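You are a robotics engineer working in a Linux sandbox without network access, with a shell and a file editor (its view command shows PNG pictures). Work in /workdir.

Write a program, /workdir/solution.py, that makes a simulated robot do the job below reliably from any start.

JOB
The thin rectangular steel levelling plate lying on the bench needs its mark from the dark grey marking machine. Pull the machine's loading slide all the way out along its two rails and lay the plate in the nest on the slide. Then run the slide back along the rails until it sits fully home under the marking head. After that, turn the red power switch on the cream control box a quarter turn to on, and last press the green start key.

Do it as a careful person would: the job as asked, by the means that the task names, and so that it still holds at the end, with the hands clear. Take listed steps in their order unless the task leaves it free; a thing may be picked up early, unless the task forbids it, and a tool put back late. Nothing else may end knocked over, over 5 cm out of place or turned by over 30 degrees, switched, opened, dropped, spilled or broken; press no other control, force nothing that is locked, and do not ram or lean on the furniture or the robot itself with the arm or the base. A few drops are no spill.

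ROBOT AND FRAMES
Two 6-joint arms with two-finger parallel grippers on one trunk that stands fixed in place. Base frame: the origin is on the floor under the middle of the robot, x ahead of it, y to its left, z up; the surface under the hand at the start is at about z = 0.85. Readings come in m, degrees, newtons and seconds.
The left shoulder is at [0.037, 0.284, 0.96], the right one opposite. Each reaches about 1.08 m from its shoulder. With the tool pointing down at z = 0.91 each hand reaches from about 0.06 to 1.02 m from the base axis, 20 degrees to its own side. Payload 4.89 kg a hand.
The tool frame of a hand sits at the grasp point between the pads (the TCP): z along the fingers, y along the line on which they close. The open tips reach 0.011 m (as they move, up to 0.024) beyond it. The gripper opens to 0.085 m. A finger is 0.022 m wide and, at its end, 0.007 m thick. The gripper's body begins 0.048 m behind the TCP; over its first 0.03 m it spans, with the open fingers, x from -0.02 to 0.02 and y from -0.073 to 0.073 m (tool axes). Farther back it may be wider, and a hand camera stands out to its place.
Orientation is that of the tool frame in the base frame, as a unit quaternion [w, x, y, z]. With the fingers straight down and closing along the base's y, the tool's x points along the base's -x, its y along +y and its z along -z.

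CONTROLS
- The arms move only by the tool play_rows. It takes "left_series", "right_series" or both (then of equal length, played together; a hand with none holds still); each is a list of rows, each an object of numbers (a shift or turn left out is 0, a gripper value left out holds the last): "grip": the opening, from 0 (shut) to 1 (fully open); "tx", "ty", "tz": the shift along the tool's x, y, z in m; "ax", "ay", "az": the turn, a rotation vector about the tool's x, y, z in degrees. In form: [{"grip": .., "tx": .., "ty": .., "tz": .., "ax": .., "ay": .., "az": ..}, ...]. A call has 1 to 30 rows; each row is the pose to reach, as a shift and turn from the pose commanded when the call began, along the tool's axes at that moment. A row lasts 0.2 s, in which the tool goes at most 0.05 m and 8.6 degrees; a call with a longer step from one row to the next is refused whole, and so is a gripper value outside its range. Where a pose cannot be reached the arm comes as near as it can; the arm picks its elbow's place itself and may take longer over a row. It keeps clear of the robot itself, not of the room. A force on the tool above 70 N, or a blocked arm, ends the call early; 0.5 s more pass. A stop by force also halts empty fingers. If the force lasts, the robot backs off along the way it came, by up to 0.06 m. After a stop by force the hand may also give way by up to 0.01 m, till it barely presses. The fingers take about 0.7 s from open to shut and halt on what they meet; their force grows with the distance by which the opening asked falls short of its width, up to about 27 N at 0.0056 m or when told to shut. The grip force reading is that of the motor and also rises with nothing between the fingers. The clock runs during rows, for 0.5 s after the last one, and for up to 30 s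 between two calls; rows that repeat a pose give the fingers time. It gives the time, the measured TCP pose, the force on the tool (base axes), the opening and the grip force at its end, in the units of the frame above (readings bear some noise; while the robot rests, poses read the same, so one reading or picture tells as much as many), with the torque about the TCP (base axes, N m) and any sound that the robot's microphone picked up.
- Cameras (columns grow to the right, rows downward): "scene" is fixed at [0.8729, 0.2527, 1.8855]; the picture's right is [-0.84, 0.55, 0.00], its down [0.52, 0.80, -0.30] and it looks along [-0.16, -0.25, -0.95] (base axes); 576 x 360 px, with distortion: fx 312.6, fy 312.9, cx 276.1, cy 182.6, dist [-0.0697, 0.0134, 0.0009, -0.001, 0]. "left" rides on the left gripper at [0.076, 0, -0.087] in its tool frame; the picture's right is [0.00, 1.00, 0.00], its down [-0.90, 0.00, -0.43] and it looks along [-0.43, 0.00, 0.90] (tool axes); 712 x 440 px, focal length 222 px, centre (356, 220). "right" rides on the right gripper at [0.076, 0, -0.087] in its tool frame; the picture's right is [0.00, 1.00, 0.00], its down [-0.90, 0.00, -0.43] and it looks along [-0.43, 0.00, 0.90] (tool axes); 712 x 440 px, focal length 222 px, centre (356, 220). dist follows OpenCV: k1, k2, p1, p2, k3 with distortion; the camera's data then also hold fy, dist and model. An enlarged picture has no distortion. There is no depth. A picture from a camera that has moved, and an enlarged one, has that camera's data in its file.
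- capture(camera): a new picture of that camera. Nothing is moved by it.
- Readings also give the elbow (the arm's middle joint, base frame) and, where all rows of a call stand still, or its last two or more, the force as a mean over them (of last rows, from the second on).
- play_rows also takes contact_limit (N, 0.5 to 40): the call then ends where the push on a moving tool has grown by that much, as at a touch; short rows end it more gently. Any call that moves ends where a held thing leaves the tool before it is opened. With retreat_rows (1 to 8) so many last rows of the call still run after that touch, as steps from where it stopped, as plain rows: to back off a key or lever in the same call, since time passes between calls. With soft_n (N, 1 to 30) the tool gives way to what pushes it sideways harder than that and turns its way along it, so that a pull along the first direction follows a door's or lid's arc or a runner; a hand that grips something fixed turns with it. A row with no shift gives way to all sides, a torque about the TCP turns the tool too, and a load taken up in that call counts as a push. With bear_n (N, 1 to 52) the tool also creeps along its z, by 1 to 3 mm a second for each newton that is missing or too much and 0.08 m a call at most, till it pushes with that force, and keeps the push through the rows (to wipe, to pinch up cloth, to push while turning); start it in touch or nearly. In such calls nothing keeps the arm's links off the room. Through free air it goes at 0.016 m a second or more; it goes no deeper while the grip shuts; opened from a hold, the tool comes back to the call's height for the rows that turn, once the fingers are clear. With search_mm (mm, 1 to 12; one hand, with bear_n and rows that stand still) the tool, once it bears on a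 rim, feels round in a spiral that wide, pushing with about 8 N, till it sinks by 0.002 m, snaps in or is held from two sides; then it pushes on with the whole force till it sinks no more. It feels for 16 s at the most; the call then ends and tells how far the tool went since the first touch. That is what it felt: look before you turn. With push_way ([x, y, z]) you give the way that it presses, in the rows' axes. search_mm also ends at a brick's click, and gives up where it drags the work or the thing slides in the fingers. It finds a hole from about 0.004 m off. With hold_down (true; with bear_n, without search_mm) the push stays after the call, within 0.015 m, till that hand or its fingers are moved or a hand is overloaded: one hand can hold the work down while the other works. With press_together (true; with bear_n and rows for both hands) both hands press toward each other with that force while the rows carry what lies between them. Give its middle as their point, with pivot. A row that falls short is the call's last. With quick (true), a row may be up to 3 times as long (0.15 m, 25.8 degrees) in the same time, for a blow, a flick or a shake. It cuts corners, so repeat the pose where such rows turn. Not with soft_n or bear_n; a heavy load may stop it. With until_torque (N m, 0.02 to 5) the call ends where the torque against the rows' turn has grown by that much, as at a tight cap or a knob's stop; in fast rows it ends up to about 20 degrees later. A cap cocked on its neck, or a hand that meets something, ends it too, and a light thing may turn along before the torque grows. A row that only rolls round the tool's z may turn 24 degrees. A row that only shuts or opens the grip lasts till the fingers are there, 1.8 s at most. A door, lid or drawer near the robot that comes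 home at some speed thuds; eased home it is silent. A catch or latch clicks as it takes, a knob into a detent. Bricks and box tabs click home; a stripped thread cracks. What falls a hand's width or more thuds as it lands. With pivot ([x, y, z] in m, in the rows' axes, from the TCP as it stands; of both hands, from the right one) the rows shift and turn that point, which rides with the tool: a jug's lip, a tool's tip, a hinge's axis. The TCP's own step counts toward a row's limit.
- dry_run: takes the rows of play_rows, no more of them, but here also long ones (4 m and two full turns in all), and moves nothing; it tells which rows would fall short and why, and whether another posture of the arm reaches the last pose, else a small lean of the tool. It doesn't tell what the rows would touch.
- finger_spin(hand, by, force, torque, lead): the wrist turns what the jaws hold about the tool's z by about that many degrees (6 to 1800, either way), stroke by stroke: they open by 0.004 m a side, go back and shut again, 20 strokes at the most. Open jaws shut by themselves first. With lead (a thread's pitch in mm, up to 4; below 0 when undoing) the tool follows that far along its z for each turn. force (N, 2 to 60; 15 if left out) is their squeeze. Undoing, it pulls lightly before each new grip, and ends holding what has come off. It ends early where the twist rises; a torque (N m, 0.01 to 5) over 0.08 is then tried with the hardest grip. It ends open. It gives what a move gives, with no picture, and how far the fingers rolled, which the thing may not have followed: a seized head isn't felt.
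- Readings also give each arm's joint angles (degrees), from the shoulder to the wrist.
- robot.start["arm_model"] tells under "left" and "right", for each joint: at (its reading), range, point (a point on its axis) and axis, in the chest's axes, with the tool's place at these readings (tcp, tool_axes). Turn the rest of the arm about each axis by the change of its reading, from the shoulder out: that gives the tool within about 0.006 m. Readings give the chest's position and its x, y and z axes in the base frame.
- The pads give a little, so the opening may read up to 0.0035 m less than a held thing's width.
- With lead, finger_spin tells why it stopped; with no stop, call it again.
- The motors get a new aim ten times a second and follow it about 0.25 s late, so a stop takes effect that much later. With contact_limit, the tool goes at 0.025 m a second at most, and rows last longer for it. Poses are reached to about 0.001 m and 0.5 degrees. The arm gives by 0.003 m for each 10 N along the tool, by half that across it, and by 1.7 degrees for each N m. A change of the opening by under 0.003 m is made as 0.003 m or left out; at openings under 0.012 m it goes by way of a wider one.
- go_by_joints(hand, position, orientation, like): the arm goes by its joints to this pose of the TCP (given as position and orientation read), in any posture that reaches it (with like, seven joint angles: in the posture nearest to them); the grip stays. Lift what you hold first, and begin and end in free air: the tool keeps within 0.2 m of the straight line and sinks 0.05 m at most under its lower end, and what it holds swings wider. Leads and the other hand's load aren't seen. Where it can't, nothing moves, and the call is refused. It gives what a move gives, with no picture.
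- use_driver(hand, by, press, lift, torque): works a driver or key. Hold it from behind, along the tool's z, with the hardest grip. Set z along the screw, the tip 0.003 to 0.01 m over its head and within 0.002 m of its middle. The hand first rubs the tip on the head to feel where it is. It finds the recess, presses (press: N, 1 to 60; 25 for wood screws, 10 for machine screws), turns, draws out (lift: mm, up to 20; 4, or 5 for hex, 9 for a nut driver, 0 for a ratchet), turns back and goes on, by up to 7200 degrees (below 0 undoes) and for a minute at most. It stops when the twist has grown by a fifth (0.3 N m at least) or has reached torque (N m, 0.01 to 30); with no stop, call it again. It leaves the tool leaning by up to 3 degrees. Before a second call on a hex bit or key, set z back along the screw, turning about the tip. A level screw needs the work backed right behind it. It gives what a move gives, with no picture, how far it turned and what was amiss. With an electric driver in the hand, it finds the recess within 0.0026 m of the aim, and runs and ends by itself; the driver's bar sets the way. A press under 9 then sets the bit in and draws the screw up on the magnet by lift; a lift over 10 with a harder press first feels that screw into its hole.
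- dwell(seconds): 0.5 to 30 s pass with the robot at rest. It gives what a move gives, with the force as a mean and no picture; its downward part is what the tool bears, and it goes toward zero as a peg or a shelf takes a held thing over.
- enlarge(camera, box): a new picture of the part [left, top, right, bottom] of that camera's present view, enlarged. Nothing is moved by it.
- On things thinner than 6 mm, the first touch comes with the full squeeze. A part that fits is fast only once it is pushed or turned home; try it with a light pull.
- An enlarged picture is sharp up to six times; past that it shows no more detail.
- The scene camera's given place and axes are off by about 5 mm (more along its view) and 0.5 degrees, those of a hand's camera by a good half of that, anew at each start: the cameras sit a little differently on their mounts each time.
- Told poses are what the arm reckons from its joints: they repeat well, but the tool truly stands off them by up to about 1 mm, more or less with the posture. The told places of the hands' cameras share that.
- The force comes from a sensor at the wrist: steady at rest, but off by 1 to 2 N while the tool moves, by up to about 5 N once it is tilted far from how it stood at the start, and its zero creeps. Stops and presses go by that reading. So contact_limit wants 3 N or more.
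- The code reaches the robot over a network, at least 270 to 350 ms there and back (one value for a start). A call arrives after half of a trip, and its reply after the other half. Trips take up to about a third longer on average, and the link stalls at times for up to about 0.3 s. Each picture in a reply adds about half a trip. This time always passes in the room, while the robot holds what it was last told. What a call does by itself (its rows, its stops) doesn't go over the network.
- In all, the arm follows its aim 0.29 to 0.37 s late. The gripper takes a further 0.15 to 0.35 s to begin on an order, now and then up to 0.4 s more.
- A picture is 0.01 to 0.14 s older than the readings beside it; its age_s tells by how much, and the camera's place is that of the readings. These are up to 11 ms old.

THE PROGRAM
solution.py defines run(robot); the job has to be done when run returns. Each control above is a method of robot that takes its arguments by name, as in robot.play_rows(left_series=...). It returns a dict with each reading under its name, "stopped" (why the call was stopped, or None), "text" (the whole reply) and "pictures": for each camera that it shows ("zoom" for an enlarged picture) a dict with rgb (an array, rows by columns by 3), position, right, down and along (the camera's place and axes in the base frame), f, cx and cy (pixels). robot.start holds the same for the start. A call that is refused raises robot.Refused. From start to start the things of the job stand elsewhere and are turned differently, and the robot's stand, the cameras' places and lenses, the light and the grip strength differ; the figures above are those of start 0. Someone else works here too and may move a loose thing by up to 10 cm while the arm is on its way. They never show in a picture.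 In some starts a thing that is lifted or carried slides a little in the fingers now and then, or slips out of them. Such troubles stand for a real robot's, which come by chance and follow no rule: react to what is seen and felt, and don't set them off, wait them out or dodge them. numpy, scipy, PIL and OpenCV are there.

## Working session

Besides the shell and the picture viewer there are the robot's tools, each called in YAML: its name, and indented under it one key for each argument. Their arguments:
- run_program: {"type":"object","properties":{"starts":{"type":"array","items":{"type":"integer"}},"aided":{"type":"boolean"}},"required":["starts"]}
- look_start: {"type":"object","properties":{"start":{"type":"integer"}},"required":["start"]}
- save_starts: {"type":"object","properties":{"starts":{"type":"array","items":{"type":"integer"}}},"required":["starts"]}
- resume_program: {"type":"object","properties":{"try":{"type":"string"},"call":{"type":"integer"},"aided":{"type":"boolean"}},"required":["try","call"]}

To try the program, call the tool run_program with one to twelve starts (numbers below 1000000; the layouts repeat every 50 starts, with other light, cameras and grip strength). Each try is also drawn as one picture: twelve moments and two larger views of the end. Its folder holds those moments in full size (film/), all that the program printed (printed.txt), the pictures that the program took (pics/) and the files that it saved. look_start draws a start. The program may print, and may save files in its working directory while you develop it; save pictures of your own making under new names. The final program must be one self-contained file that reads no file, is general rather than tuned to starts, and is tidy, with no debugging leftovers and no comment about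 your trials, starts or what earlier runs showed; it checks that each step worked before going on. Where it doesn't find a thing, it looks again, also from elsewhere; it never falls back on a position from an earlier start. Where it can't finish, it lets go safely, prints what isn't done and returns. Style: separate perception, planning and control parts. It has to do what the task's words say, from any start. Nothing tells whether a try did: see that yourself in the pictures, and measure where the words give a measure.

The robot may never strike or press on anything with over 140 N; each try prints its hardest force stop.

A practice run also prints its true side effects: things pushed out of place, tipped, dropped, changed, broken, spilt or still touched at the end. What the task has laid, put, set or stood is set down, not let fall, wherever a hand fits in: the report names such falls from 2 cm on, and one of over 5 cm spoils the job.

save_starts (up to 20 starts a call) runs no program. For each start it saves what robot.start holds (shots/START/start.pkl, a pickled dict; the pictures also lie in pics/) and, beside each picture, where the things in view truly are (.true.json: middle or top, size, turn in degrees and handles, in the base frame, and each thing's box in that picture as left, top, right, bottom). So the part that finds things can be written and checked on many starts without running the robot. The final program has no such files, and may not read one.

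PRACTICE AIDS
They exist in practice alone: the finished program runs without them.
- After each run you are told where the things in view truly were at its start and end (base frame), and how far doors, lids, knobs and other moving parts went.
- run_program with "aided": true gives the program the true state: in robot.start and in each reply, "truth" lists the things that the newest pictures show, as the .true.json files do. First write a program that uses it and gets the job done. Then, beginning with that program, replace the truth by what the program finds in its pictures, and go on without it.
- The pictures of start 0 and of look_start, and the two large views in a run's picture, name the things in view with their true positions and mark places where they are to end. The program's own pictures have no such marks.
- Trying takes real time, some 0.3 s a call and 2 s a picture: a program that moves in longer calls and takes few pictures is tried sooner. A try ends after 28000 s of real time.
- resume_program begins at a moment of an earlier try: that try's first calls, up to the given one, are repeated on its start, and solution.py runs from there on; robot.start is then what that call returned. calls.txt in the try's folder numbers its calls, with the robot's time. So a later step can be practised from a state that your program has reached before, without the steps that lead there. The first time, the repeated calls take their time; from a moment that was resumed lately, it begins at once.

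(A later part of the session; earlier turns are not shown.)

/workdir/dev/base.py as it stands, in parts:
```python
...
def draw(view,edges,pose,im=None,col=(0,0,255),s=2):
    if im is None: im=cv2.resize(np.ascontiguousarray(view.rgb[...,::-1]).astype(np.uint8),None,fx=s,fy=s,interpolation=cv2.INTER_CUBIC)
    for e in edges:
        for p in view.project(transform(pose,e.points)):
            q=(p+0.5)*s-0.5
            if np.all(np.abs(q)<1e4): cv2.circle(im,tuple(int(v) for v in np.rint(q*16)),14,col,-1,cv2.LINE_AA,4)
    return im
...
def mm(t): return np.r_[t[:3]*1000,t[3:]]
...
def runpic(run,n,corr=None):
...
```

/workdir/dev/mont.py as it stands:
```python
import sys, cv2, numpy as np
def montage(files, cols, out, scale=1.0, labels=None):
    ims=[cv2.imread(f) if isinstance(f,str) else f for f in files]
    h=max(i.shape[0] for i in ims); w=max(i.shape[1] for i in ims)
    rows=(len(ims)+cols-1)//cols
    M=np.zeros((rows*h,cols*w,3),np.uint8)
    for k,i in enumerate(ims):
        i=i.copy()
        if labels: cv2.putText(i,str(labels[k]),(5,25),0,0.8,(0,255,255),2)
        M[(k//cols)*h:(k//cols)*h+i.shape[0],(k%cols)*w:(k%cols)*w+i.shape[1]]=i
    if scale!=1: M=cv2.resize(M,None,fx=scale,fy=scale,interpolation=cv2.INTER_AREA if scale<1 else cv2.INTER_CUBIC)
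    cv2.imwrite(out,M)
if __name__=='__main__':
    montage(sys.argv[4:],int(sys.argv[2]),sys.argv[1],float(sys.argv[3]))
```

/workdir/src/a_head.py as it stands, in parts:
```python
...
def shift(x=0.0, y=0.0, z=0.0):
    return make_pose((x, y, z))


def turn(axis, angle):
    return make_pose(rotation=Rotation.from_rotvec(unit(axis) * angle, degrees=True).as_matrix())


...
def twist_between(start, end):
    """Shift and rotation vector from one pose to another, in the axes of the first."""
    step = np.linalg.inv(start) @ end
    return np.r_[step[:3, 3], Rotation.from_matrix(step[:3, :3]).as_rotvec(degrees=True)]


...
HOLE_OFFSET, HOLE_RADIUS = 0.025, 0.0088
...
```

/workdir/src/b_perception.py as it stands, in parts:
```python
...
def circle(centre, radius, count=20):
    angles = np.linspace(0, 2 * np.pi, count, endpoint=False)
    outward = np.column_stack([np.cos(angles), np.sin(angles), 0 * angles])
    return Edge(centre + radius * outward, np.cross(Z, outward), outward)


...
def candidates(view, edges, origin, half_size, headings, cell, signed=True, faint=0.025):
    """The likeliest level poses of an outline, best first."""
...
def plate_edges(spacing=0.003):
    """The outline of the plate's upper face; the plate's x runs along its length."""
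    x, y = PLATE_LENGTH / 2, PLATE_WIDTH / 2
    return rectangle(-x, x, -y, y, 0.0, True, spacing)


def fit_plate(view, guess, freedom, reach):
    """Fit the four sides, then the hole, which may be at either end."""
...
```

```bash
cd /workdir; cat > dev/brief.sh <<'E'
#!/bin/bash
# brief log: only pictures, perception results, stops
grep -vE '^\s*(>assign|assign ->|\[[0-9]+\] [0-9.]+ [lr] [0-9]+r  )|look_at_nest|check_slide ->|read_panel ->' /workdir/runs/$1/printed.txt | sed -E 's/stopped in row ([0-9]+).*/STOP\1/; s/ T\[[^]]*\]//; s/ cpu [0-9.]+//; s/^ +//' | cut -c1-190
E
chmod +x dev/brief.sh; dev/brief.sh 011_start0 | sed -n '1,/>switch_on/p'
```

```text
>survey t=0
>nest_from_afar t=7.1
[5] capture scene TRUE plate [0.956, 0.298, 0.851] yaw -124.0 tilt 0 slide 0.0
[6] enlarge scene TRUE plate [0.956, 0.298, 0.851] yaw -124.0 tilt 0 slide 0.0
locate_nest -> [ 910.7 -109.   900.1][134.9   0.   -0. ] W[ 910.7 -109.   900.1] h134.9
nest support [0.78, 0.44, 0.28, 0.12, 0.2]
nest_from_afar -> ([ 910.7 -109.   900.1][134.9   0.   -0. ] W[ 910.7 -109.   900.1] h134.9, view)
locate_posts -> ([ 125. -411.], [ 125. -483.])
support [[1.0, 1.0, 1.0, 1.0, 1.0], [1.0, 0.96, 1.0, 1.0, 0.05]]
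locate_plate -> [ 254.4 -315.5    3.2][100.5   0.    0. ] W[954.5 293.9 853.2] h-124.6
>calibrate t=7.1
[8] enlarge left TRUE plate [0.956, 0.298, 0.851] yaw -124.0 tilt 0 slide 0.0
calib None
[10] enlarge left TRUE plate [0.956, 0.298, 0.851] yaw -124.0 tilt 0 slide 0.0
calib [1.14, -0.15, 3.12, 0.01, -0.0, -0.08]
[12] enlarge left TRUE plate [0.956, 0.298, 0.851] yaw -124.0 tilt 0 slide 0.0
locate_nest -> [ 1.7 -1.9 50.9][-0.1  0.   0. ] W[ 910.9 -106.4  900.9] h134.8
nest support [0.99, 0.47, 0.82, 0.23, 0.24]
>load_plate t=20.5
>find_plate t=20.5
[14] capture left TRUE plate [0.956, 0.298, 0.851] yaw -124.0 tilt 0 slide 0.0
locate_posts -> ([ 125. -492.], [ 125. -411.], [ 158. -459.], [ 161. -384.])
support [[1.0, 1.0, 1.0, 1.0, 1.0], [0.74, 0.48, 0.64, 0.56, 0.25]]
locate_plate -> [ 254.8 -317.1    2.7][-79.3   0.    0. ] W[956.2 297.8 852.7] h55.5
find_plate -> [ 254.8 -317.1    3. ][-79.3   0.    0. ] W[956.2 297.8 853. ] h55.5
>make_room t=24.3
>slide_plate t=24.3
[18] 33.2 l 8r {'contact_limit': 4} [ 253.9 -318.6   28.1][40.9 20.   0.3] w0.0161 F[0.4, 0.3, -0.2]  STOP8
[19] 35.0 l 4r {'bear_n': 5} [ 281.6 -306.2   28.4][41.  20.3  0.2] w0.0161 F[0.5, -0.8, 5.4]  
slide_plate -> [ 735.1  585.1 -850. ][-134.5    0.     0. ] W[-22.3   2.8   0. ] h0.3
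make_room -> True
>find_plate t=36.6
[23] capture left TRUE plate [0.929, 0.309, 0.851] yaw -124.0 tilt 0 slide 0.0
locate_posts -> ([ 125. -414.], [ 137. -486.], [ 161. -387.], [ 164. -450.])
support [[1.0, 1.0, 1.0, 1.0, 1.0], [0.38, 0.46, 1.0, 0.92, 0.25]]
locate_plate -> [ 281.3 -305.5    2.7][-78.9   0.   -0. ] W[929.4 308.5 852.7] h55.9
find_plate -> [ 281.3 -305.5    3. ][-78.9   0.    0. ] W[929.4 308.5 853. ] h55.9
>make_room t=40.6
make_room -> False
>pull_slide_out t=40.6
>move_slide t=40.6
[27] 51.0 l 12r {'contact_limit': 10} [85.   0.3 60.4][90.3 -0.1 27.6] w0.0235 F[0.0, -0.6, -1.8]  
>run_to_stop t=52.6
[30] 59.0 l 9r {'contact_limit': 10} [254.9   1.3  60.6][89.9 -0.  28.4] w0.0117 F[-0.4, -6.0, -1.1]  STOP8
[31] 60.9 l 6r {'contact_limit': 20} [254.9   1.3  60.7][90.  -0.1 28. ] w0.0117 F[-0.3, -5.9, -1.5]  STOP5
run_to_stop -> True
move_slide -> True
>check_slide t=65.0
[36] enlarge left TRUE plate [0.929, 0.309, 0.851] yaw -124.0 tilt 0 slide 0.17
locate_nest -> [169.7  -0.7  50.5][ 0. -0.  0.] W[791.8  14.5 900.5] h134.9
nest support [1.0, 0.33, 1.0, 0.36, 0.27]
>find_plate t=69.1
[38] capture left TRUE plate [0.929, 0.309, 0.851] yaw -124.0 tilt 0 slide 0.17
locate_posts -> ([ 125. -498.], [ 125. -420.], [ 149. -459.], [ 149. -381.])
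support [[1.0, 1.0, 1.0, 1.0, 1.0], [1.0, 1.0, 1.0, 1.0, 1.0]]
locate_plate -> [ 282.4 -305.9    2.8][-78.9   0.    0. ] W[928.9 309.6 852.8] h55.9
find_plate -> [ 282.4 -305.9    3. ][-78.9   0.    0. ] W[928.9 309.6 853. ] h55.9
>make_room t=72.7
make_room -> False
>transfer_plate t=72.7
>pick_plate t=72.7
[41] enlarge left TRUE plate [0.929, 0.309, 0.851] yaw -124.0 tilt 0 slide 0.17
support [[1.0, 1.0, 1.0, 1.0, 0.9], [0.08, 0.56, 1.0, 0.96, 0.3]]
locate_plate -> [ 282.2 -305.9    1.9][-78.9   0.    0. ] W[929.1 309.4 851.9] h55.9
[44] 82.5 l 7r {'contact_limit': 4} [ 281.3 -306.    14.8][101.5   0.1  -0.1] w0.0704 F[-0.1, -0.4, 2.5]  
pick_plate -> [ 717.4  571.3 -831.9][ 45.2   0.  180. ] W[ 0.   0.  18.1] h180.0
>carry_plate t=86.5
carry_plate -> True
>lay_plate t=96.6
[52] enlarge left TRUE plate [0.79, 0.014, 0.917] yaw -135.0 tilt 0 slide 0.17
locate_nest -> [169.7  -0.5  50.2][-0. -0.  0.] W[791.6  14.4 900.2] h134.8
nest support [0.48]
support [[0.98, 1.0, 1.0, 1.0, 0.95], [0.96, 1.0, 1.0, 1.0, 0.95]]
locate_held_plate -> [171.3   0.3  67.2][-89.8  -0.   -0.2] W[789.9  14.9 917.2] h45.0
[57] 104.6 l 5r {'contact_limit': 4} [171.8  -0.1  72.9][90.2 -0.  -0.3] w0.0499 F[0.2, 0.1, 0.1]  STOP5
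transfer_plate -> True
>seat_plate t=107.8
>check_slide t=107.8
[62] enlarge left TRUE plate [0.789, 0.015, 0.903] yaw -135.0 tilt 4 slide 0.17
locate_nest -> [169.9  -0.7  50.6][ 0.1 -0.   0. ] W[791.7  14.6 900.6] h134.9
nest support [0.91, 0.3, 0.36, 0.27, 0.47]
support [[1.0, 0.8, 1.0, 0.92, 0.3], [0.94, 0.94, 1.0, 0.0, 0.1]]
locate_plate -> None
seat_plate -> False
>find_plate t=110.5
[64] capture left TRUE plate [0.789, 0.015, 0.903] yaw -135.0 tilt 4 slide 0.17
locate_posts -> ()
support [[0.72, 1.0, 0.24, 0.56, 0.55], [0.44, 0.96, 0.8, 0.44, 0.25]]
locate_plate -> None
support [[1.0, 1.0, 0.52, 1.0, 1.0], [0.94, 0.9, 1.0, 0.2, 0.35]]
locate_plate -> [172.4   0.1  55.1][90.2  0.6 -1. ] W[789.4  15.9 905.1] h-135.0
find_plate -> [172.4   0.1  55.1][90.2  0.6 -1. ] W[789.4  15.9 905.1] h-135.0
>seat_plate t=112.9
>check_slide t=112.9
[66] enlarge left TRUE plate [0.789, 0.015, 0.903] yaw -135.0 tilt 4 slide 0.17
locate_nest -> [169.8  -0.8  50.6][ 0.1 -0.   0. ] W[791.8  14.6 900.6] h134.9
nest support [0.94, 0.32, 0.33, 0.27, 0.34]
support [[0.98, 0.82, 1.0, 0.96, 0.25], [0.94, 1.0, 1.0, 0.0, 0.2]]
locate_plate -> None
seat_plate -> False
>find_plate t=115.8
[68] capture left TRUE plate [0.789, 0.015, 0.903] yaw -135.0 tilt 4 slide 0.17
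locate_posts -> ()
support [[0.7, 1.0, 0.2, 0.6, 0.6], [0.62, 0.96, 0.16, 0.92, 0.3]]
locate_plate -> None
support [[1.0, 1.0, 0.56, 1.0, 1.0], [0.94, 0.9, 1.0, 0.16, 0.25]]
locate_plate -> [172.3   0.2  55.1][90.2  0.5 -1.1] W[789.3  15.8 905.1] h-135.0
find_plate -> [172.3   0.2  55.1][90.2  0.5 -1.1] W[789.3  15.8 905.1] h-135.0
>seat_plate t=118.2
>check_slide t=118.2
[70] enlarge left TRUE plate [0.789, 0.015, 0.903] yaw -135.0 tilt 4 slide 0.17
locate_nest -> [169.8  -0.6  50.7][ 0.1 -0.   0. ] W[791.6  14.5 900.7] h134.9
nest support [0.93, 0.32, 0.34, 0.27, 0.46]
support [[0.98, 0.76, 1.0, 0.96, 0.2], [0.94, 0.98, 1.0, 0.0, 0.25]]
locate_plate -> None
seat_plate -> False
>find_plate t=120.8
[72] capture left TRUE plate [0.789, 0.015, 0.903] yaw -135.0 tilt 4 slide 0.17
locate_posts -> ()
support [[0.5, 0.96, 0.8, 0.64, 0.3], [0.7, 1.0, 0.2, 0.48, 0.6]]
locate_plate -> None
support [[1.0, 1.0, 0.72, 1.0, 1.0], [0.96, 0.88, 1.0, 0.2, 0.2]]
locate_plate -> [171.9   0.4  55.2][90.2  0.3 -1.6] W[789.4  15.3 905.2] h-135.0
find_plate -> [171.9   0.4  55.2][90.2  0.3 -1.6] W[789.4  15.3 905.2] h-135.0
>seat_plate t=123.2
>check_slide t=123.2
[74] enlarge left TRUE plate [0.789, 0.015, 0.903] yaw -135.0 tilt 4 slide 0.17
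locate_nest -> [169.9  -0.5  50.6][ 0.1 -0.   0. ] W[791.5  14.5 900.6] h134.9
nest support [0.94, 0.31, 0.32, 0.43, 0.27]
support [[1.0, 0.74, 1.0, 0.92, 0.25], [0.98, 0.98, 0.96, 0.0, 0.25]]
locate_plate -> None
seat_plate -> False
>find_plate t=125.9
[76] capture left TRUE plate [0.789, 0.015, 0.903] yaw -135.0 tilt 4 slide 0.17
locate_posts -> ()
support [[0.74, 1.0, 0.24, 0.52, 0.7], [0.82, 0.76, 0.28, 0.64, 0.2]]
locate_plate -> None
support [[1.0, 1.0, 0.6, 1.0, 1.0], [1.0, 0.26, 0.92, 0.72, 0.3]]
locate_plate -> [172.1   0.1  55.1][90.1  0.4 -1.3] W[789.6  15.6 905.1] h-135.1
find_plate -> [172.1   0.1  55.1][90.1  0.4 -1.3] W[789.6  15.6 905.1] h-135.1
>seat_plate t=128.5
>check_slide t=128.5
[78] enlarge left TRUE plate [0.789, 0.015, 0.903] yaw -135.0 tilt 4 slide 0.17
locate_nest -> [169.8  -0.8  50.5][ 0.1 -0.   0. ] W[791.8  14.7 900.5] h134.9
nest support [0.9, 0.33, 0.31, 0.26, 0.44]
support [[0.98, 0.78, 1.0, 0.88, 0.25], [0.98, 0.96, 0.96, 0.0, 0.2]]
locate_plate -> None
seat_plate -> False
>find_plate t=131.3
[80] capture left TRUE plate [0.789, 0.015, 0.903] yaw -135.0 tilt 4 slide 0.17
locate_posts -> ()
support [[0.72, 1.0, 0.2, 0.52, 0.55], [0.88, 0.82, 0.16, 0.84, 0.15]]
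locate_plate -> None
support [[1.0, 1.0, 0.64, 1.0, 1.0], [0.94, 0.92, 1.0, 0.16, 0.2]]
locate_plate -> [172.2   0.1  55.2][90.2  0.6 -1.4] W[789.5  15.7 905.2] h-135.0
find_plate -> [172.2   0.1  55.2][90.2  0.6 -1.4] W[789.5  15.7 905.2] h-135.0
>seat_plate t=133.9
>check_slide t=133.9
[82] enlarge left TRUE plate [0.789, 0.015, 0.903] yaw -135.0 tilt 4 slide 0.17
locate_nest -> [169.8  -0.8  50.7][ 0.1 -0.   0. ] W[791.8  14.6 900.7] h134.9
nest support [0.94, 0.33, 0.34, 0.25, 0.44]
support [[1.0, 0.76, 1.0, 0.96, 0.2], [0.98, 1.0, 1.0, 0.0, 0.15]]
locate_plate -> None
seat_plate -> False
>find_plate t=136.7
[84] capture left TRUE plate [0.789, 0.015, 0.903] yaw -135.0 tilt 4 slide 0.17
locate_posts -> ([ 131. -405.], [ 125. -450.], [ 137. -360.])
support [[1.0, 0.88, 0.8, 0.84, 0.2], [1.0, 0.44, 0.92, 0.88, 0.35]]
locate_plate -> None
support [[1.0, 0.96, 0.88, 1.0, 0.85], [0.9, 0.82, 1.0, 0.24, 0.15]]
locate_plate -> [172.2   0.   56.4][89.9  1.5  0.3] W[789.5  15.8 906.4] h-135.3
find_plate -> [172.2   0.   56.4][89.9  1.5  0.3] W[789.5  15.8 906.4] h-135.3
>seat_plate t=139.4
>check_slide t=139.4
[86] enlarge left TRUE plate [0.789, 0.015, 0.903] yaw -135.0 tilt 4 slide 0.17
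locate_nest -> [169.7  -0.7  50.6][ 0.1 -0.   0. ] W[791.8  14.5 900.6] h134.9
nest support [0.94, 0.31, 0.32, 0.27, 0.37]
support [[0.78, 1.0, 1.0, 1.0, 0.3], [0.98, 0.96, 1.0, 0.0, 0.25]]
locate_plate -> None
seat_plate -> False
>find_plate t=142.3
[88] capture left TRUE plate [0.789, 0.015, 0.903] yaw -135.0 tilt 4 slide 0.17
locate_posts -> ()
support [[0.72, 1.0, 0.2, 0.64, 0.65], [0.86, 0.86, 0.04, 0.76, 0.1]]
locate_plate -> None
support [[1.0, 1.0, 0.68, 1.0, 0.95], [0.92, 0.06, 0.8, 0.92, 0.3]]
locate_plate -> [172.1  -0.1  55.1][90.1 -0.  -1.4] W[789.6  15.8 905.1] h-135.1
find_plate -> [172.1  -0.1  55.1][90.1 -0.  -1.4] W[789.6  15.8 905.1] h-135.1
>seat_plate t=144.7
>check_slide t=144.7
[90] enlarge left TRUE plate [0.789, 0.015, 0.903] yaw -135.0 tilt 4 slide 0.17
locate_nest -> [169.9  -0.6  50.6][ 0.1 -0.   0. ] W[791.6  14.6 900.6] h134.9
nest support [0.94, 0.32, 0.34, 0.32, 0.25]
support [[1.0, 0.8, 1.0, 0.88, 0.15], [0.98, 0.98, 1.0, 0.04, 0.25]]
locate_plate -> None
seat_plate -> False
>find_plate t=147.4
[92] capture left TRUE plate [0.789, 0.015, 0.903] yaw -135.0 tilt 4 slide 0.17
locate_posts -> ()
support [[1.0, 0.84, 0.6, 0.88, 0.25], [0.72, 1.0, 0.28, 0.56, 0.65]]
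locate_plate -> None
support [[1.0, 1.0, 0.52, 1.0, 1.0], [0.96, 0.88, 1.0, 0.08, 0.15]]
locate_plate -> [172.    0.3  55.2][90.2  1.  -1.1] W[789.4  15.5 905.2] h-135.0
find_plate -> [172.    0.3  55.2][90.2  1.  -1.1] W[789.4  15.5 905.2] h-135.0
>seat_plate t=149.8
>check_slide t=149.8
[94] enlarge left TRUE plate [0.789, 0.015, 0.903] yaw -135.0 tilt 4 slide 0.17
locate_nest -> [169.9  -0.9  50.6][ 0. -0.  0.] W[791.8  14.8 900.6] h134.8
nest support [0.94, 0.32, 0.37, 0.27, 0.36]
support [[1.0, 0.78, 1.0, 1.0, 0.2], [0.94, 0.96, 1.0, 0.0, 0.25]]
locate_plate -> None
seat_plate -> False
>find_plate t=152.4
[96] capture left TRUE plate [0.789, 0.015, 0.903] yaw -135.0 tilt 4 slide 0.17
locate_posts -> ()
support [[0.7, 1.0, 0.2, 0.52, 0.5], [0.54, 0.96, 0.88, 0.0, 0.4]]
locate_plate -> None
support [[1.0, 1.0, 0.72, 1.0, 1.0], [1.0, 0.18, 0.68, 0.96, 0.2]]
locate_plate -> [172.1   0.3  55.2][90.1  0.4 -1.5] W[789.4  15.5 905.2] h-135.0
find_plate -> [172.1   0.3  55.2][90.1  0.4 -1.5] W[789.4  15.5 905.2] h-135.0
>seat_plate t=154.8
>check_slide t=154.8
[98] enlarge left TRUE plate [0.789, 0.015, 0.903] yaw -135.0 tilt 4 slide 0.17
locate_nest -> [169.9  -0.8  50.6][ 0.1 -0.   0. ] W[791.7  14.7 900.6] h134.9
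nest support [0.94, 0.3, 0.36, 0.27, 0.3]
support [[1.0, 0.74, 1.0, 0.92, 0.25], [0.94, 1.0, 1.0, 0.04, 0.3]]
locate_plate -> None
seat_plate -> False
>find_plate t=157.4
[100] capture left TRUE plate [0.789, 0.015, 0.903] yaw -135.0 tilt 4 slide 0.17
locate_posts -> ()
support [[0.84, 1.0, 0.92, 0.0, 0.3], [0.72, 1.0, 0.16, 0.56, 0.6]]
locate_plate -> None
support [[1.0, 1.0, 0.52, 1.0, 1.0], [0.94, 0.9, 1.0, 0.24, 0.25]]
locate_plate -> [172.1   0.1  55.1][90.2  0.5 -1. ] W[789.5  15.6 905.1] h-135.0
find_plate -> [172.1   0.1  55.1][90.2  0.5 -1. ] W[789.5  15.6 905.1] h-135.0
>seat_plate t=159.8
>check_slide t=159.8
[102] enlarge left TRUE plate [0.789, 0.015, 0.903] yaw -135.0 tilt 4 slide 0.17
locate_nest -> [169.8  -0.7  50.5][ 0.1 -0.   0. ] W[791.7  14.6 900.5] h134.9
nest support [0.91, 0.33, 0.35, 0.27, 0.47]
support [[1.0, 0.98, 1.0, 0.88, 0.3], [0.94, 0.98, 1.0, 0.08, 0.15]]
locate_plate -> [172.2   3.1  54.7][90.   3.3 -3.6] W[787.3  13.6 904.7] h-135.2
offset_from_seat -> (0.0004, 0.0037, -0.0018, -0.0298)
>slide_plate t=162.8
[106] 170.9 l 8r {'contact_limit': 4} [171.4   3.3  78.5][90.1  0.  -0.1] w0.0161 F[0.5, -0.4, 0.8]  STOP8
[107] 172.0 l 1r {'bear_n': 5} [172.    0.8  78.1][90.1  0.   0. ] w0.0161 F[-1.4, -1.6, 2.4]  
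slide_plate -> [ 716.7  569.6 -850. ][-134.7    0.     0. ] W[1.6 0.7 0. ] h0.1
>check_slide t=173.7
[111] enlarge left TRUE plate [0.791, 0.017, 0.903] yaw -135.0 tilt 4 slide 0.17
locate_nest -> [169.6  -0.8  50.6][ 0.1 -0.   0. ] W[791.9  14.5 900.6] h134.9
nest support [0.93, 0.41, 0.35, 0.27, 0.28]
support [[1.0, 1.0, 1.0, 1.0, 0.95], [0.98, 0.8, 1.0, 0.04, 0.15]]
locate_plate -> [172.2  -2.6  53.6][90.1  0.  -3.2] W[791.3  17.6 903.6] h-135.0
offset_from_seat -> (0.0006, -0.0018, -0.0029, 0.0772)
seat_plate -> True
>push_slide_home t=176.8
>move_slide t=176.8
[115] 188.3 l 12r {'contact_limit': 10} [254.1   0.3  60.2][89.9  0.2 28.1] w0.024 F[0.5, -0.5, -0.8]  
>run_to_stop t=190.3
[118] 196.7 l 9r {'contact_limit': 10} [84.3 -0.7 59.9][90.2  0.2 27.9] w0.0117 F[0.6, 3.7, -1.9] ['heard: click'] STOP9
run_to_stop -> True
move_slide -> True
>check_slide t=199.8
[123] enlarge left TRUE plate [0.911, -0.103, 0.903] yaw -135.0 tilt 4 slide -0.0
locate_nest -> [ 0.4 -0.3 50.5][-0.  0. -0.] W[ 910.8 -105.9  900.5] h134.8
nest support [0.91, 0.76, 0.7, 0.22, 0.26]
>switch_on t=206.6
```

```bash
cd /workdir; b(){ dev/brief.sh $1 | sed -n '1,/>switch_on/p' | grep -vE '^>|nest support|locate_posts -> \(\)|-> (True|False)|find_plate ->|nest_from_afar ->|contact_limit' | sed -E 's/ W\[.*//; s/TRUE plate/T/' ; }; echo == 1; b 011_start1 | head -75; echo == 3;  b 011_start3 | sed -n '15,50p'
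```

```text
== 1
[5] capture scene T [0.734, 0.02, 0.851] yaw -1.0 tilt 0 slide 0.0
[6] enlarge scene T [0.734, 0.02, 0.851] yaw -1.0 tilt 0 slide 0.0
locate_nest -> [ 913.  -101.3  901.4][135.3   0.   -0. ]
locate_posts -> ([ 290. -345.], [ 293. -267.])
support [[1.0, 0.92, 1.0, 1.0, 0.9], [0.98, 1.0, 1.0, 0.6, 0.35]]
locate_plate -> [215.3  37.2   4.5][44.2  0.  -0. ]
[8] enlarge left T [0.734, 0.02, 0.851] yaw -1.0 tilt 0 slide 0.0
calib None
[10] enlarge left T [0.734, 0.02, 0.851] yaw -1.0 tilt 0 slide 0.0
calib [-1.71, -0.4, 0.84, 0.01, -0.08, -0.06]
[12] enlarge left T [0.734, 0.02, 0.851] yaw -1.0 tilt 0 slide 0.0
locate_nest -> [-2.1  2.4 50.9][-0.2  0.   0. ]
[14] capture left T [0.734, 0.02, 0.851] yaw -1.0 tilt 0 slide 0.0
support [[1.0, 1.0, 1.0, 1.0, 1.0], [0.8, 0.78, 0.6, 0.72, 0.05]]
locate_plate -> [214.   36.1   3.4][-136.3   -0.    -0. ]
[19] 37.0 l 8r {'bear_n': 5} [267.6  62.   27.4][-46.6   0.2  -0.5] w0.016 F[1.2, -0.1, 6.6]  
slide_plate -> [ 770.7  587.2 -850. ][-135.5    0.     0. ]
[23] capture left T [0.68, 0.04, 0.851] yaw -2.0 tilt 0 slide 0.0
support [[1.0, 1.0, 1.0, 1.0, 1.0], [0.88, 0.34, 0.24, 1.0, 0.3]]
locate_plate -> [266.6  59.4   3.4][-136.7   -0.    -0. ]
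[36] enlarge left T [0.68, 0.04, 0.851] yaw -2.0 tilt 0 slide 0.17
locate_nest -> [168.5  -0.6  51.3][-0.2  0.  -0. ]
[38] capture left T [0.68, 0.04, 0.851] yaw -2.0 tilt 0 slide 0.17
support [[1.0, 0.96, 0.72, 1.0, 0.7], [0.98, 1.0, 0.36, 0.92, 0.2]]
locate_plate -> [265.7  59.9   3.2][43.2 -0.   0. ]
[41] enlarge left T [0.68, 0.04, 0.851] yaw -2.0 tilt 0 slide 0.17
support [[0.76, 0.92, 0.88, 1.0, 0.45], [0.1, 0.06, 0.76, 0.96, 0.3]]
locate_plate -> None
[44] capture left T [0.68, 0.04, 0.851] yaw -2.0 tilt 0 slide 0.17
locate_posts -> ([ 416. -135.])
support [[1.0, 0.84, 1.0, 0.84, 0.65], [0.54, 0.68, 0.32, 0.76, 0.3]]
locate_plate -> [264.8  60.4   3.6][-136.8    0.    -0. ]
[47] enlarge left T [0.68, 0.04, 0.851] yaw -2.0 tilt 0 slide 0.17
support [[0.9, 0.78, 1.0, 0.96, 0.4], [0.02, 0.08, 0.96, 0.96, 0.2]]
locate_plate -> None
[50] capture left T [0.68, 0.04, 0.851] yaw -2.0 tilt 0 slide 0.17
locate_posts -> ([ 416. -162.], [ 416. -216.])
support [[1.0, 0.88, 1.0, 0.88, 0.6], [1.0, 0.96, 0.24, 0.44, 0.35]]
locate_plate -> [264.7  60.4   3.5][-136.7    0.    -0. ]
[53] enlarge left T [0.68, 0.04, 0.851] yaw -2.0 tilt 0 slide 0.17
support [[0.92, 0.8, 1.0, 0.96, 0.4], [0.04, 0.08, 0.96, 0.96, 0.15]]
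locate_plate -> None
[56] capture left T [0.68, 0.04, 0.851] yaw -2.0 tilt 0 slide 0.17
locate_posts -> ([ 416. -138.], [ 416. -213.], [416.  12.])
support [[0.98, 0.84, 1.0, 0.92, 0.65], [1.0, 0.94, 0.68, 0.28, 0.3]]
locate_plate -> [264.9  60.6   3.5][-136.7    0.     0. ]
[59] enlarge left T [0.68, 0.04, 0.851] yaw -2.0 tilt 0 slide 0.17
support [[0.9, 0.78, 1.0, 0.92, 0.45], [0.9, 0.78, 1.0, 0.68, 0.45]]
locate_plate -> None
[62] capture left T [0.68, 0.04, 0.851] yaw -2.0 tilt 0 slide 0.17
locate_posts -> ([ 416. -162.], [416.   9.], [416.  81.])
support [[1.0, 0.88, 1.0, 0.88, 0.55], [1.0, 0.96, 0.0, 0.44, 0.35]]
locate_plate -> [264.7  60.6   3.7][-136.7    0.    -0. ]
[65] enlarge left T [0.68, 0.04, 0.851] yaw -2.0 tilt 0 slide 0.17
support [[0.92, 0.76, 1.0, 0.96, 0.45], [0.04, 0.18, 1.0, 1.0, 0.25]]
locate_plate -> None
[68] capture left T [0.68, 0.04, 0.851] yaw -2.0 tilt 0 slide 0.17
locate_posts -> ([416.   9.], [ 416. -126.])
support [[1.0, 0.84, 1.0, 0.92, 0.6], [0.44, 0.9, 0.16, 0.96, 0.35]]
locate_plate -> [264.6  60.4   3.7][-136.8    0.    -0. ]
[71] enlarge left T [0.68, 0.04, 0.851] yaw -2.0 tilt 0 slide 0.17
support [[0.92, 0.76, 1.0, 0.88, 0.45], [0.06, 0.08, 1.0, 0.96, 0.25]]
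locate_plate -> None
[74] capture left T [0.68, 0.04, 0.851] yaw -2.0 tilt 0 slide 0.17
locate_posts -> ([ 416. -126.], [416.   9.])
support [[1.0, 0.86, 1.0, 0.92, 0.5], [0.8, 0.88, 0.12, 0.88, 0.25]]
locate_plate -> [264.6  60.6   3.6][-136.8    0.    -0. ]
[77] enlarge left T [0.68, 0.04, 0.851] yaw -2.0 tilt 0 slide 0.17
support [[0.94, 0.78, 1.0, 0.92, 0.45], [0.78, 0.94, 0.92, 1.0, 0.45]]
locate_plate -> None
[80] capture left T [0.68, 0.04, 0.851] yaw -2.0 tilt 0 slide 0.17
locate_posts -> ([ 416. -162.])
support [[1.0, 0.88, 1.0, 0.92, 0.55], [0.7, 1.0, 0.08, 0.88, 0.05]]
locate_plate -> [264.6  60.4   3.6][-136.9    0.    -0. ]
[83] enlarge left T [0.68, 0.04, 0.851] yaw -2.0 tilt 0 slide 0.17
== 3
locate_posts -> ([ 290. -252.], [ 287. -333.], [ 254. -279.], [ 251. -363.], [ 125. -837.], [ 323. -306.], [ 329. -228.])
support [[1.0, 1.0, 1.0, 1.0, 0.9], [0.92, 1.0, 0.0, 1.0, 0.45]]
locate_plate -> [274.   65.8   4.5][103.7  -0.   -0. ]
[15] enlarge left T [0.671, 0.042, 0.851] yaw -122.0 tilt 0 slide 0.0
calib [2.79, 3.12, 0.83, -0.05, 0.12, 0.12]
[17] enlarge left T [0.671, 0.042, 0.851] yaw -122.0 tilt 0 slide 0.0
locate_nest -> [-2.9 -7.8 51. ][ 0.  0. -0.]
[19] capture left T [0.671, 0.042, 0.851] yaw -122.0 tilt 0 slide 0.0
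support [[1.0, 1.0, 1.0, 1.0, 1.0], [1.0, 0.34, 0.76, 1.0, 0.4]]
locate_plate -> [274.4  67.5   3.4][-76.5   0.   -0. ]
[32] enlarge left T [0.671, 0.042, 0.851] yaw -122.0 tilt 0 slide 0.17
locate_nest -> [169.7   1.4  50.7][ 0.1 -0.  -0. ]
[34] capture left T [0.671, 0.042, 0.851] yaw -122.0 tilt 0 slide 0.17
support [[1.0, 1.0, 1.0, 1.0, 1.0], [1.0, 0.74, 0.04, 1.0, 0.05]]
locate_plate -> [275.1  68.1   3.2][-76.6  -0.    0. ]
[38] enlarge left T [0.671, 0.042, 0.851] yaw -122.0 tilt 0 slide 0.17
support [[1.0, 1.0, 1.0, 1.0, 1.0], [0.2, 0.0, 0.96, 0.96, 0.2]]
locate_plate -> [275.4  66.3   2.4][-76.6   0.1  -0. ]
pick_plate -> [ 725.3  581.  -831.9][ 45.2   0.  180. ]
[49] capture left T [0.671, 0.04, 0.851] yaw -123.0 tilt 0 slide 0.17
locate_posts -> ([ 290. -243.])
support [[1.0, 1.0, 1.0, 1.0, 1.0], [1.0, 0.6, 0.84, 0.88, 0.45]]
locate_plate -> [273.7  67.2   3.1][-77.3   0.   -0. ]
[52] enlarge left T [0.671, 0.04, 0.851] yaw -123.0 tilt 0 slide 0.17
support [[1.0, 1.0, 1.0, 1.0, 1.0], [1.0, 1.0, 1.0, 1.0, 1.0]]
locate_plate -> [273.9  67.1   2.2][-77.4   0.1  -0. ]
pick_plate -> [ 725.3  581.  -831.9][ 45.2   0.  180. ]
[63] capture left T [0.62, 0.024, 0.851] yaw -131.0 tilt 0 slide 0.17
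support [[1.0, 1.0, 1.0, 1.0, 1.0], [0.06, 1.0, 0.76, 0.32, 0.1]]
locate_plate -> [298.2 115.7   3.2][-85.6   0.   -0. ]
[66] enlarge left T [0.62, 0.024, 0.851] yaw -131.0 tilt 0 slide 0.17
support [[1.0, 1.0, 1.0, 1.0, 1.0], [0.08, 0.02, 1.0, 1.0, 0.2]]
locate_plate -> [298.7 115.4   2.5][-85.6   0.1  -0. ]
pick_plate -> [ 716.8  572.5 -831.9][ 45.2   0.  180. ]
[76] enlarge left T [0.791, 0.015, 0.917] yaw -135.0 tilt 0 slide 0.17
locate_nest -> [170.5  -0.3  50.5][ 0.1 -0.   0. ]
```

```bash
cd /workdir; b(){ dev/brief.sh $1 | sed -n '1,/>switch_on/p' | grep -vE '^>|nest support|locate_posts -> \(\)|-> (True|False)|find_plate ->|nest_from_afar ->|contact_limit' | sed -E 's/ W\[.*//; s/TRUE plate/T/' ; }; echo == 6; b 011_start6 | head -70
```

```text
== 6
[5] capture scene T [0.895, 0.441, 0.851] yaw -35.0 tilt 0 slide 0.0
[6] enlarge scene T [0.895, 0.441, 0.851] yaw -35.0 tilt 0 slide 0.0
locate_nest -> None
[7] enlarge scene T [0.895, 0.441, 0.851] yaw -35.0 tilt 0 slide 0.0
locate_nest -> None
[8] enlarge scene T [0.895, 0.441, 0.851] yaw -35.0 tilt 0 slide 0.0
locate_nest -> None
[9] enlarge scene T [0.895, 0.441, 0.851] yaw -35.0 tilt 0 slide 0.0
locate_nest -> None
[10] enlarge scene T [0.895, 0.441, 0.851] yaw -35.0 tilt 0 slide 0.0
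locate_nest -> None
[12] capture left T [0.895, 0.441, 0.851] yaw -35.0 tilt 0 slide 0.0
[13] enlarge left T [0.895, 0.441, 0.851] yaw -35.0 tilt 0 slide 0.0
locate_nest -> [909.8 -34.3 900.6][134.8  -0.    0. ]
locate_posts -> ([ 380. -486.], [ 380. -405.], [ 356. -525.], [ 356. -444.], [ 125. -837.], [ 404. -447.], [ 404. -366.])
support [[1.0, 1.0, 1.0, 1.0, 1.0], [1.0, 0.8, 0.0, 1.0, 0.5]]
locate_plate -> [ 351.  -323.5    3.6][11. -0.  0.]
[15] enlarge left T [0.895, 0.441, 0.851] yaw -35.0 tilt 0 slide 0.0
calib [-0.06, 0.79, 3.75, -0.01, -0.03, -0.04]
[17] enlarge left T [0.895, 0.441, 0.851] yaw -35.0 tilt 0 slide 0.0
locate_nest -> [-1.1 -1.1 50.8][ 0.3  0.  -0. ]
[19] capture left T [0.895, 0.441, 0.851] yaw -35.0 tilt 0 slide 0.0
locate_posts -> ([ 371. -417.], [ 374. -495.])
support [[1.0, 1.0, 1.0, 1.0, 1.0], [0.94, 0.92, 0.24, 0.4, 0.25]]
locate_plate -> [ 348.  -326.     3.4][10.4  0.   0. ]
[32] enlarge left T [0.895, 0.441, 0.851] yaw -35.0 tilt 0 slide 0.17
locate_nest -> [169.4  -1.1  50.9][ 0. -0. -0.]
[34] capture left T [0.895, 0.441, 0.851] yaw -35.0 tilt 0 slide 0.17
locate_posts -> ([ 374. -411.])
support [[1.0, 1.0, 1.0, 1.0, 1.0], [1.0, 0.14, 0.96, 0.36, 0.25]]
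locate_plate -> [ 348.1 -326.4    3.1][10.3 -0.   0. ]
[37] enlarge left T [0.895, 0.441, 0.851] yaw -35.0 tilt 0 slide 0.17
support [[1.0, 1.0, 1.0, 1.0, 1.0], [1.0, 1.0, 1.0, 1.0, 1.0]]
locate_plate -> [ 347.6 -325.7    2.5][10.4 -0.  -0. ]
pick_plate -> [ 669.5  619.2 -831.9][-135.1    0.  -180. ]
[49] capture left T [0.892, 0.288, 0.851] yaw -94.0 tilt 0 slide 0.17
support [[1.0, 1.0, 1.0, 1.0, 1.0], [0.74, 0.2, 1.0, 1.0, 0.2]]
locate_plate -> [ 241.9 -215.3    3. ][-48.9  -0.   -0. ]
[52] enlarge left T [0.892, 0.288, 0.851] yaw -94.0 tilt 0 slide 0.17
support [[1.0, 1.0, 1.0, 1.0, 1.0], [0.0, 0.58, 1.0, 1.0, 0.35]]
locate_plate -> [ 241.7 -215.1    2.8][-48.9  -0.1   0. ]
pick_plate -> [ 669.5  619.2 -831.9][-135.1    0.  -180. ]
[62] enlarge left T [0.789, 0.086, 0.916] yaw -135.0 tilt 0 slide 0.17
locate_nest -> [169.7  -1.2  51.9][-0.2 -0.  -0. ]
support [[1.0, 1.0, 1.0, 1.0, 0.95], [1.0, 1.0, 1.0, 1.0, 0.95]]
locate_held_plate -> [172.4  -0.7  66.9][-90.2   0.1  -0.4]
[72] enlarge left T [0.789, 0.087, 0.903] yaw -135.0 tilt 4 slide 0.17
locate_nest -> [169.3  -1.1  51.3][ 0.1 -0.  -0. ]
support [[1.0, 0.6, 0.96, 1.0, 0.4], [0.88, 0.88, 1.0, 0.24, 0.25]]
locate_plate -> None
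[74] capture left T [0.789, 0.087, 0.903] yaw -135.0 tilt 4 slide 0.17
support [[1.0, 0.88, 0.88, 0.88, 0.0], [1.0, 0.0, 1.0, 0.84, 0.15]]
locate_plate -> [246.   14.9   1.5][-90.1  -0.   -0. ]
[86] enlarge left T [0.91, -0.034, 0.903] yaw -135.0 tilt 4 slide 0.0
locate_nest -> [ 0.8 -0.2 51.1][ 0.1  0.  -0. ]
[88] capture left T [0.91, -0.034, 0.903] yaw -135.0 tilt 4 slide 0.0
support [[0.9, 0.0, 1.0, 0.96, 0.4], [0.86, 1.0, 0.24, 0.92, 0.2]]
locate_plate -> None
[90] capture left T [0.91, -0.034, 0.903] yaw -135.0 tilt 4 slide 0.0
locate_posts -> ([ 374. -408.], [ 371. -453.])
support [[1.0, 0.18, 0.84, 0.0, 0.05], [1.0, 0.2, 0.4, 0.12, 0.1]]
locate_plate -> None
[92] capture left T [0.91, -0.034, 0.903] yaw -135.0 tilt 4 slide 0.0
locate_posts -> ([ 368. -414.], [ 371. -495.])
support [[0.62, 1.0, 0.8, 0.44, 0.35], [0.9, 0.3, 0.6, 0.28, 0.3]]
locate_plate -> None
[94] capture left T [0.91, -0.034, 0.903] yaw -135.0 tilt 4 slide 0.0
support [[0.98, 0.36, 1.0, 0.64, 0.2], [0.6, 0.12, 1.0, 0.96, 0.25]]
locate_plate -> None
[96] capture left T [0.91, -0.034, 0.903] yaw -135.0 tilt 4 slide 0.0
```

```bash
cd /workdir/dev; sed -i 's#d=glob.glob(f./workdir/runs/{run}\*.)\[0\]#d=sorted(glob.glob(f"/workdir/runs/{run}*"))[0]#' base.py; cat > p8.py <<'E'
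from base import *
L=[('011_start0',62,shift(.7895,.0155,.9045)@turn(Z,-135),0),('011_start1',41,shift(.68,.04,.853)@turn(Z,-2),0),('011_start6',72,shift(.789,.087,.9045)@turn(Z,-135),0),('011_start6',74,None,0)]
ims=[]
for r,n,g,_ in L:
    v=runpic(r,n)
    im=cv2.resize(np.ascontiguousarray(v.rgb[...,::-1]).astype(np.uint8),None,fx=2,fy=2,interpolation=cv2.INTER_CUBIC)
    if g is not None:
        ms=[fit_plate(v,p,(0.004,0.004,0.0015,3,3,3) if g[2,3]>.9 else (0.004,0.004,0.0015,.2,.2,3),0.0025) for p in candidates(v,plate_edges(0.003),g,(0.01,0.01),np.arange(0,180,4),0.001,signed=False)]
        m=max(ms,key=lambda m:m.support.mean()); print(m.support,mm(twist_between(g,m.pose)))
        draw(v,plate_edges()+[circle(e*HOLE_OFFSET*X,HOLE_RADIUS) for e in(1,-1)],m.pose,im)
    ims.append(cv2.resize(im,(1000,620),interpolation=cv2.INTER_AREA))
cv2.imwrite('/tmp/a.png',np.vstack([np.hstack(ims[:2]),np.hstack(ims[2:])]))
E
python3 p8.py
```

```text
[1. 1. 1. 1. 1.] [-0.32 -0.28 -0.9  -3.47 -0.03 -0.01]
[0.92 0.74 1.   0.88 0.45] [ 2.78 -0.2   0.49 -0.01  0.09  0.41]
[1.   1.   1.   1.   0.95] [-0.71 -0.05  0.13 -3.34  0.15 -0.04]
```

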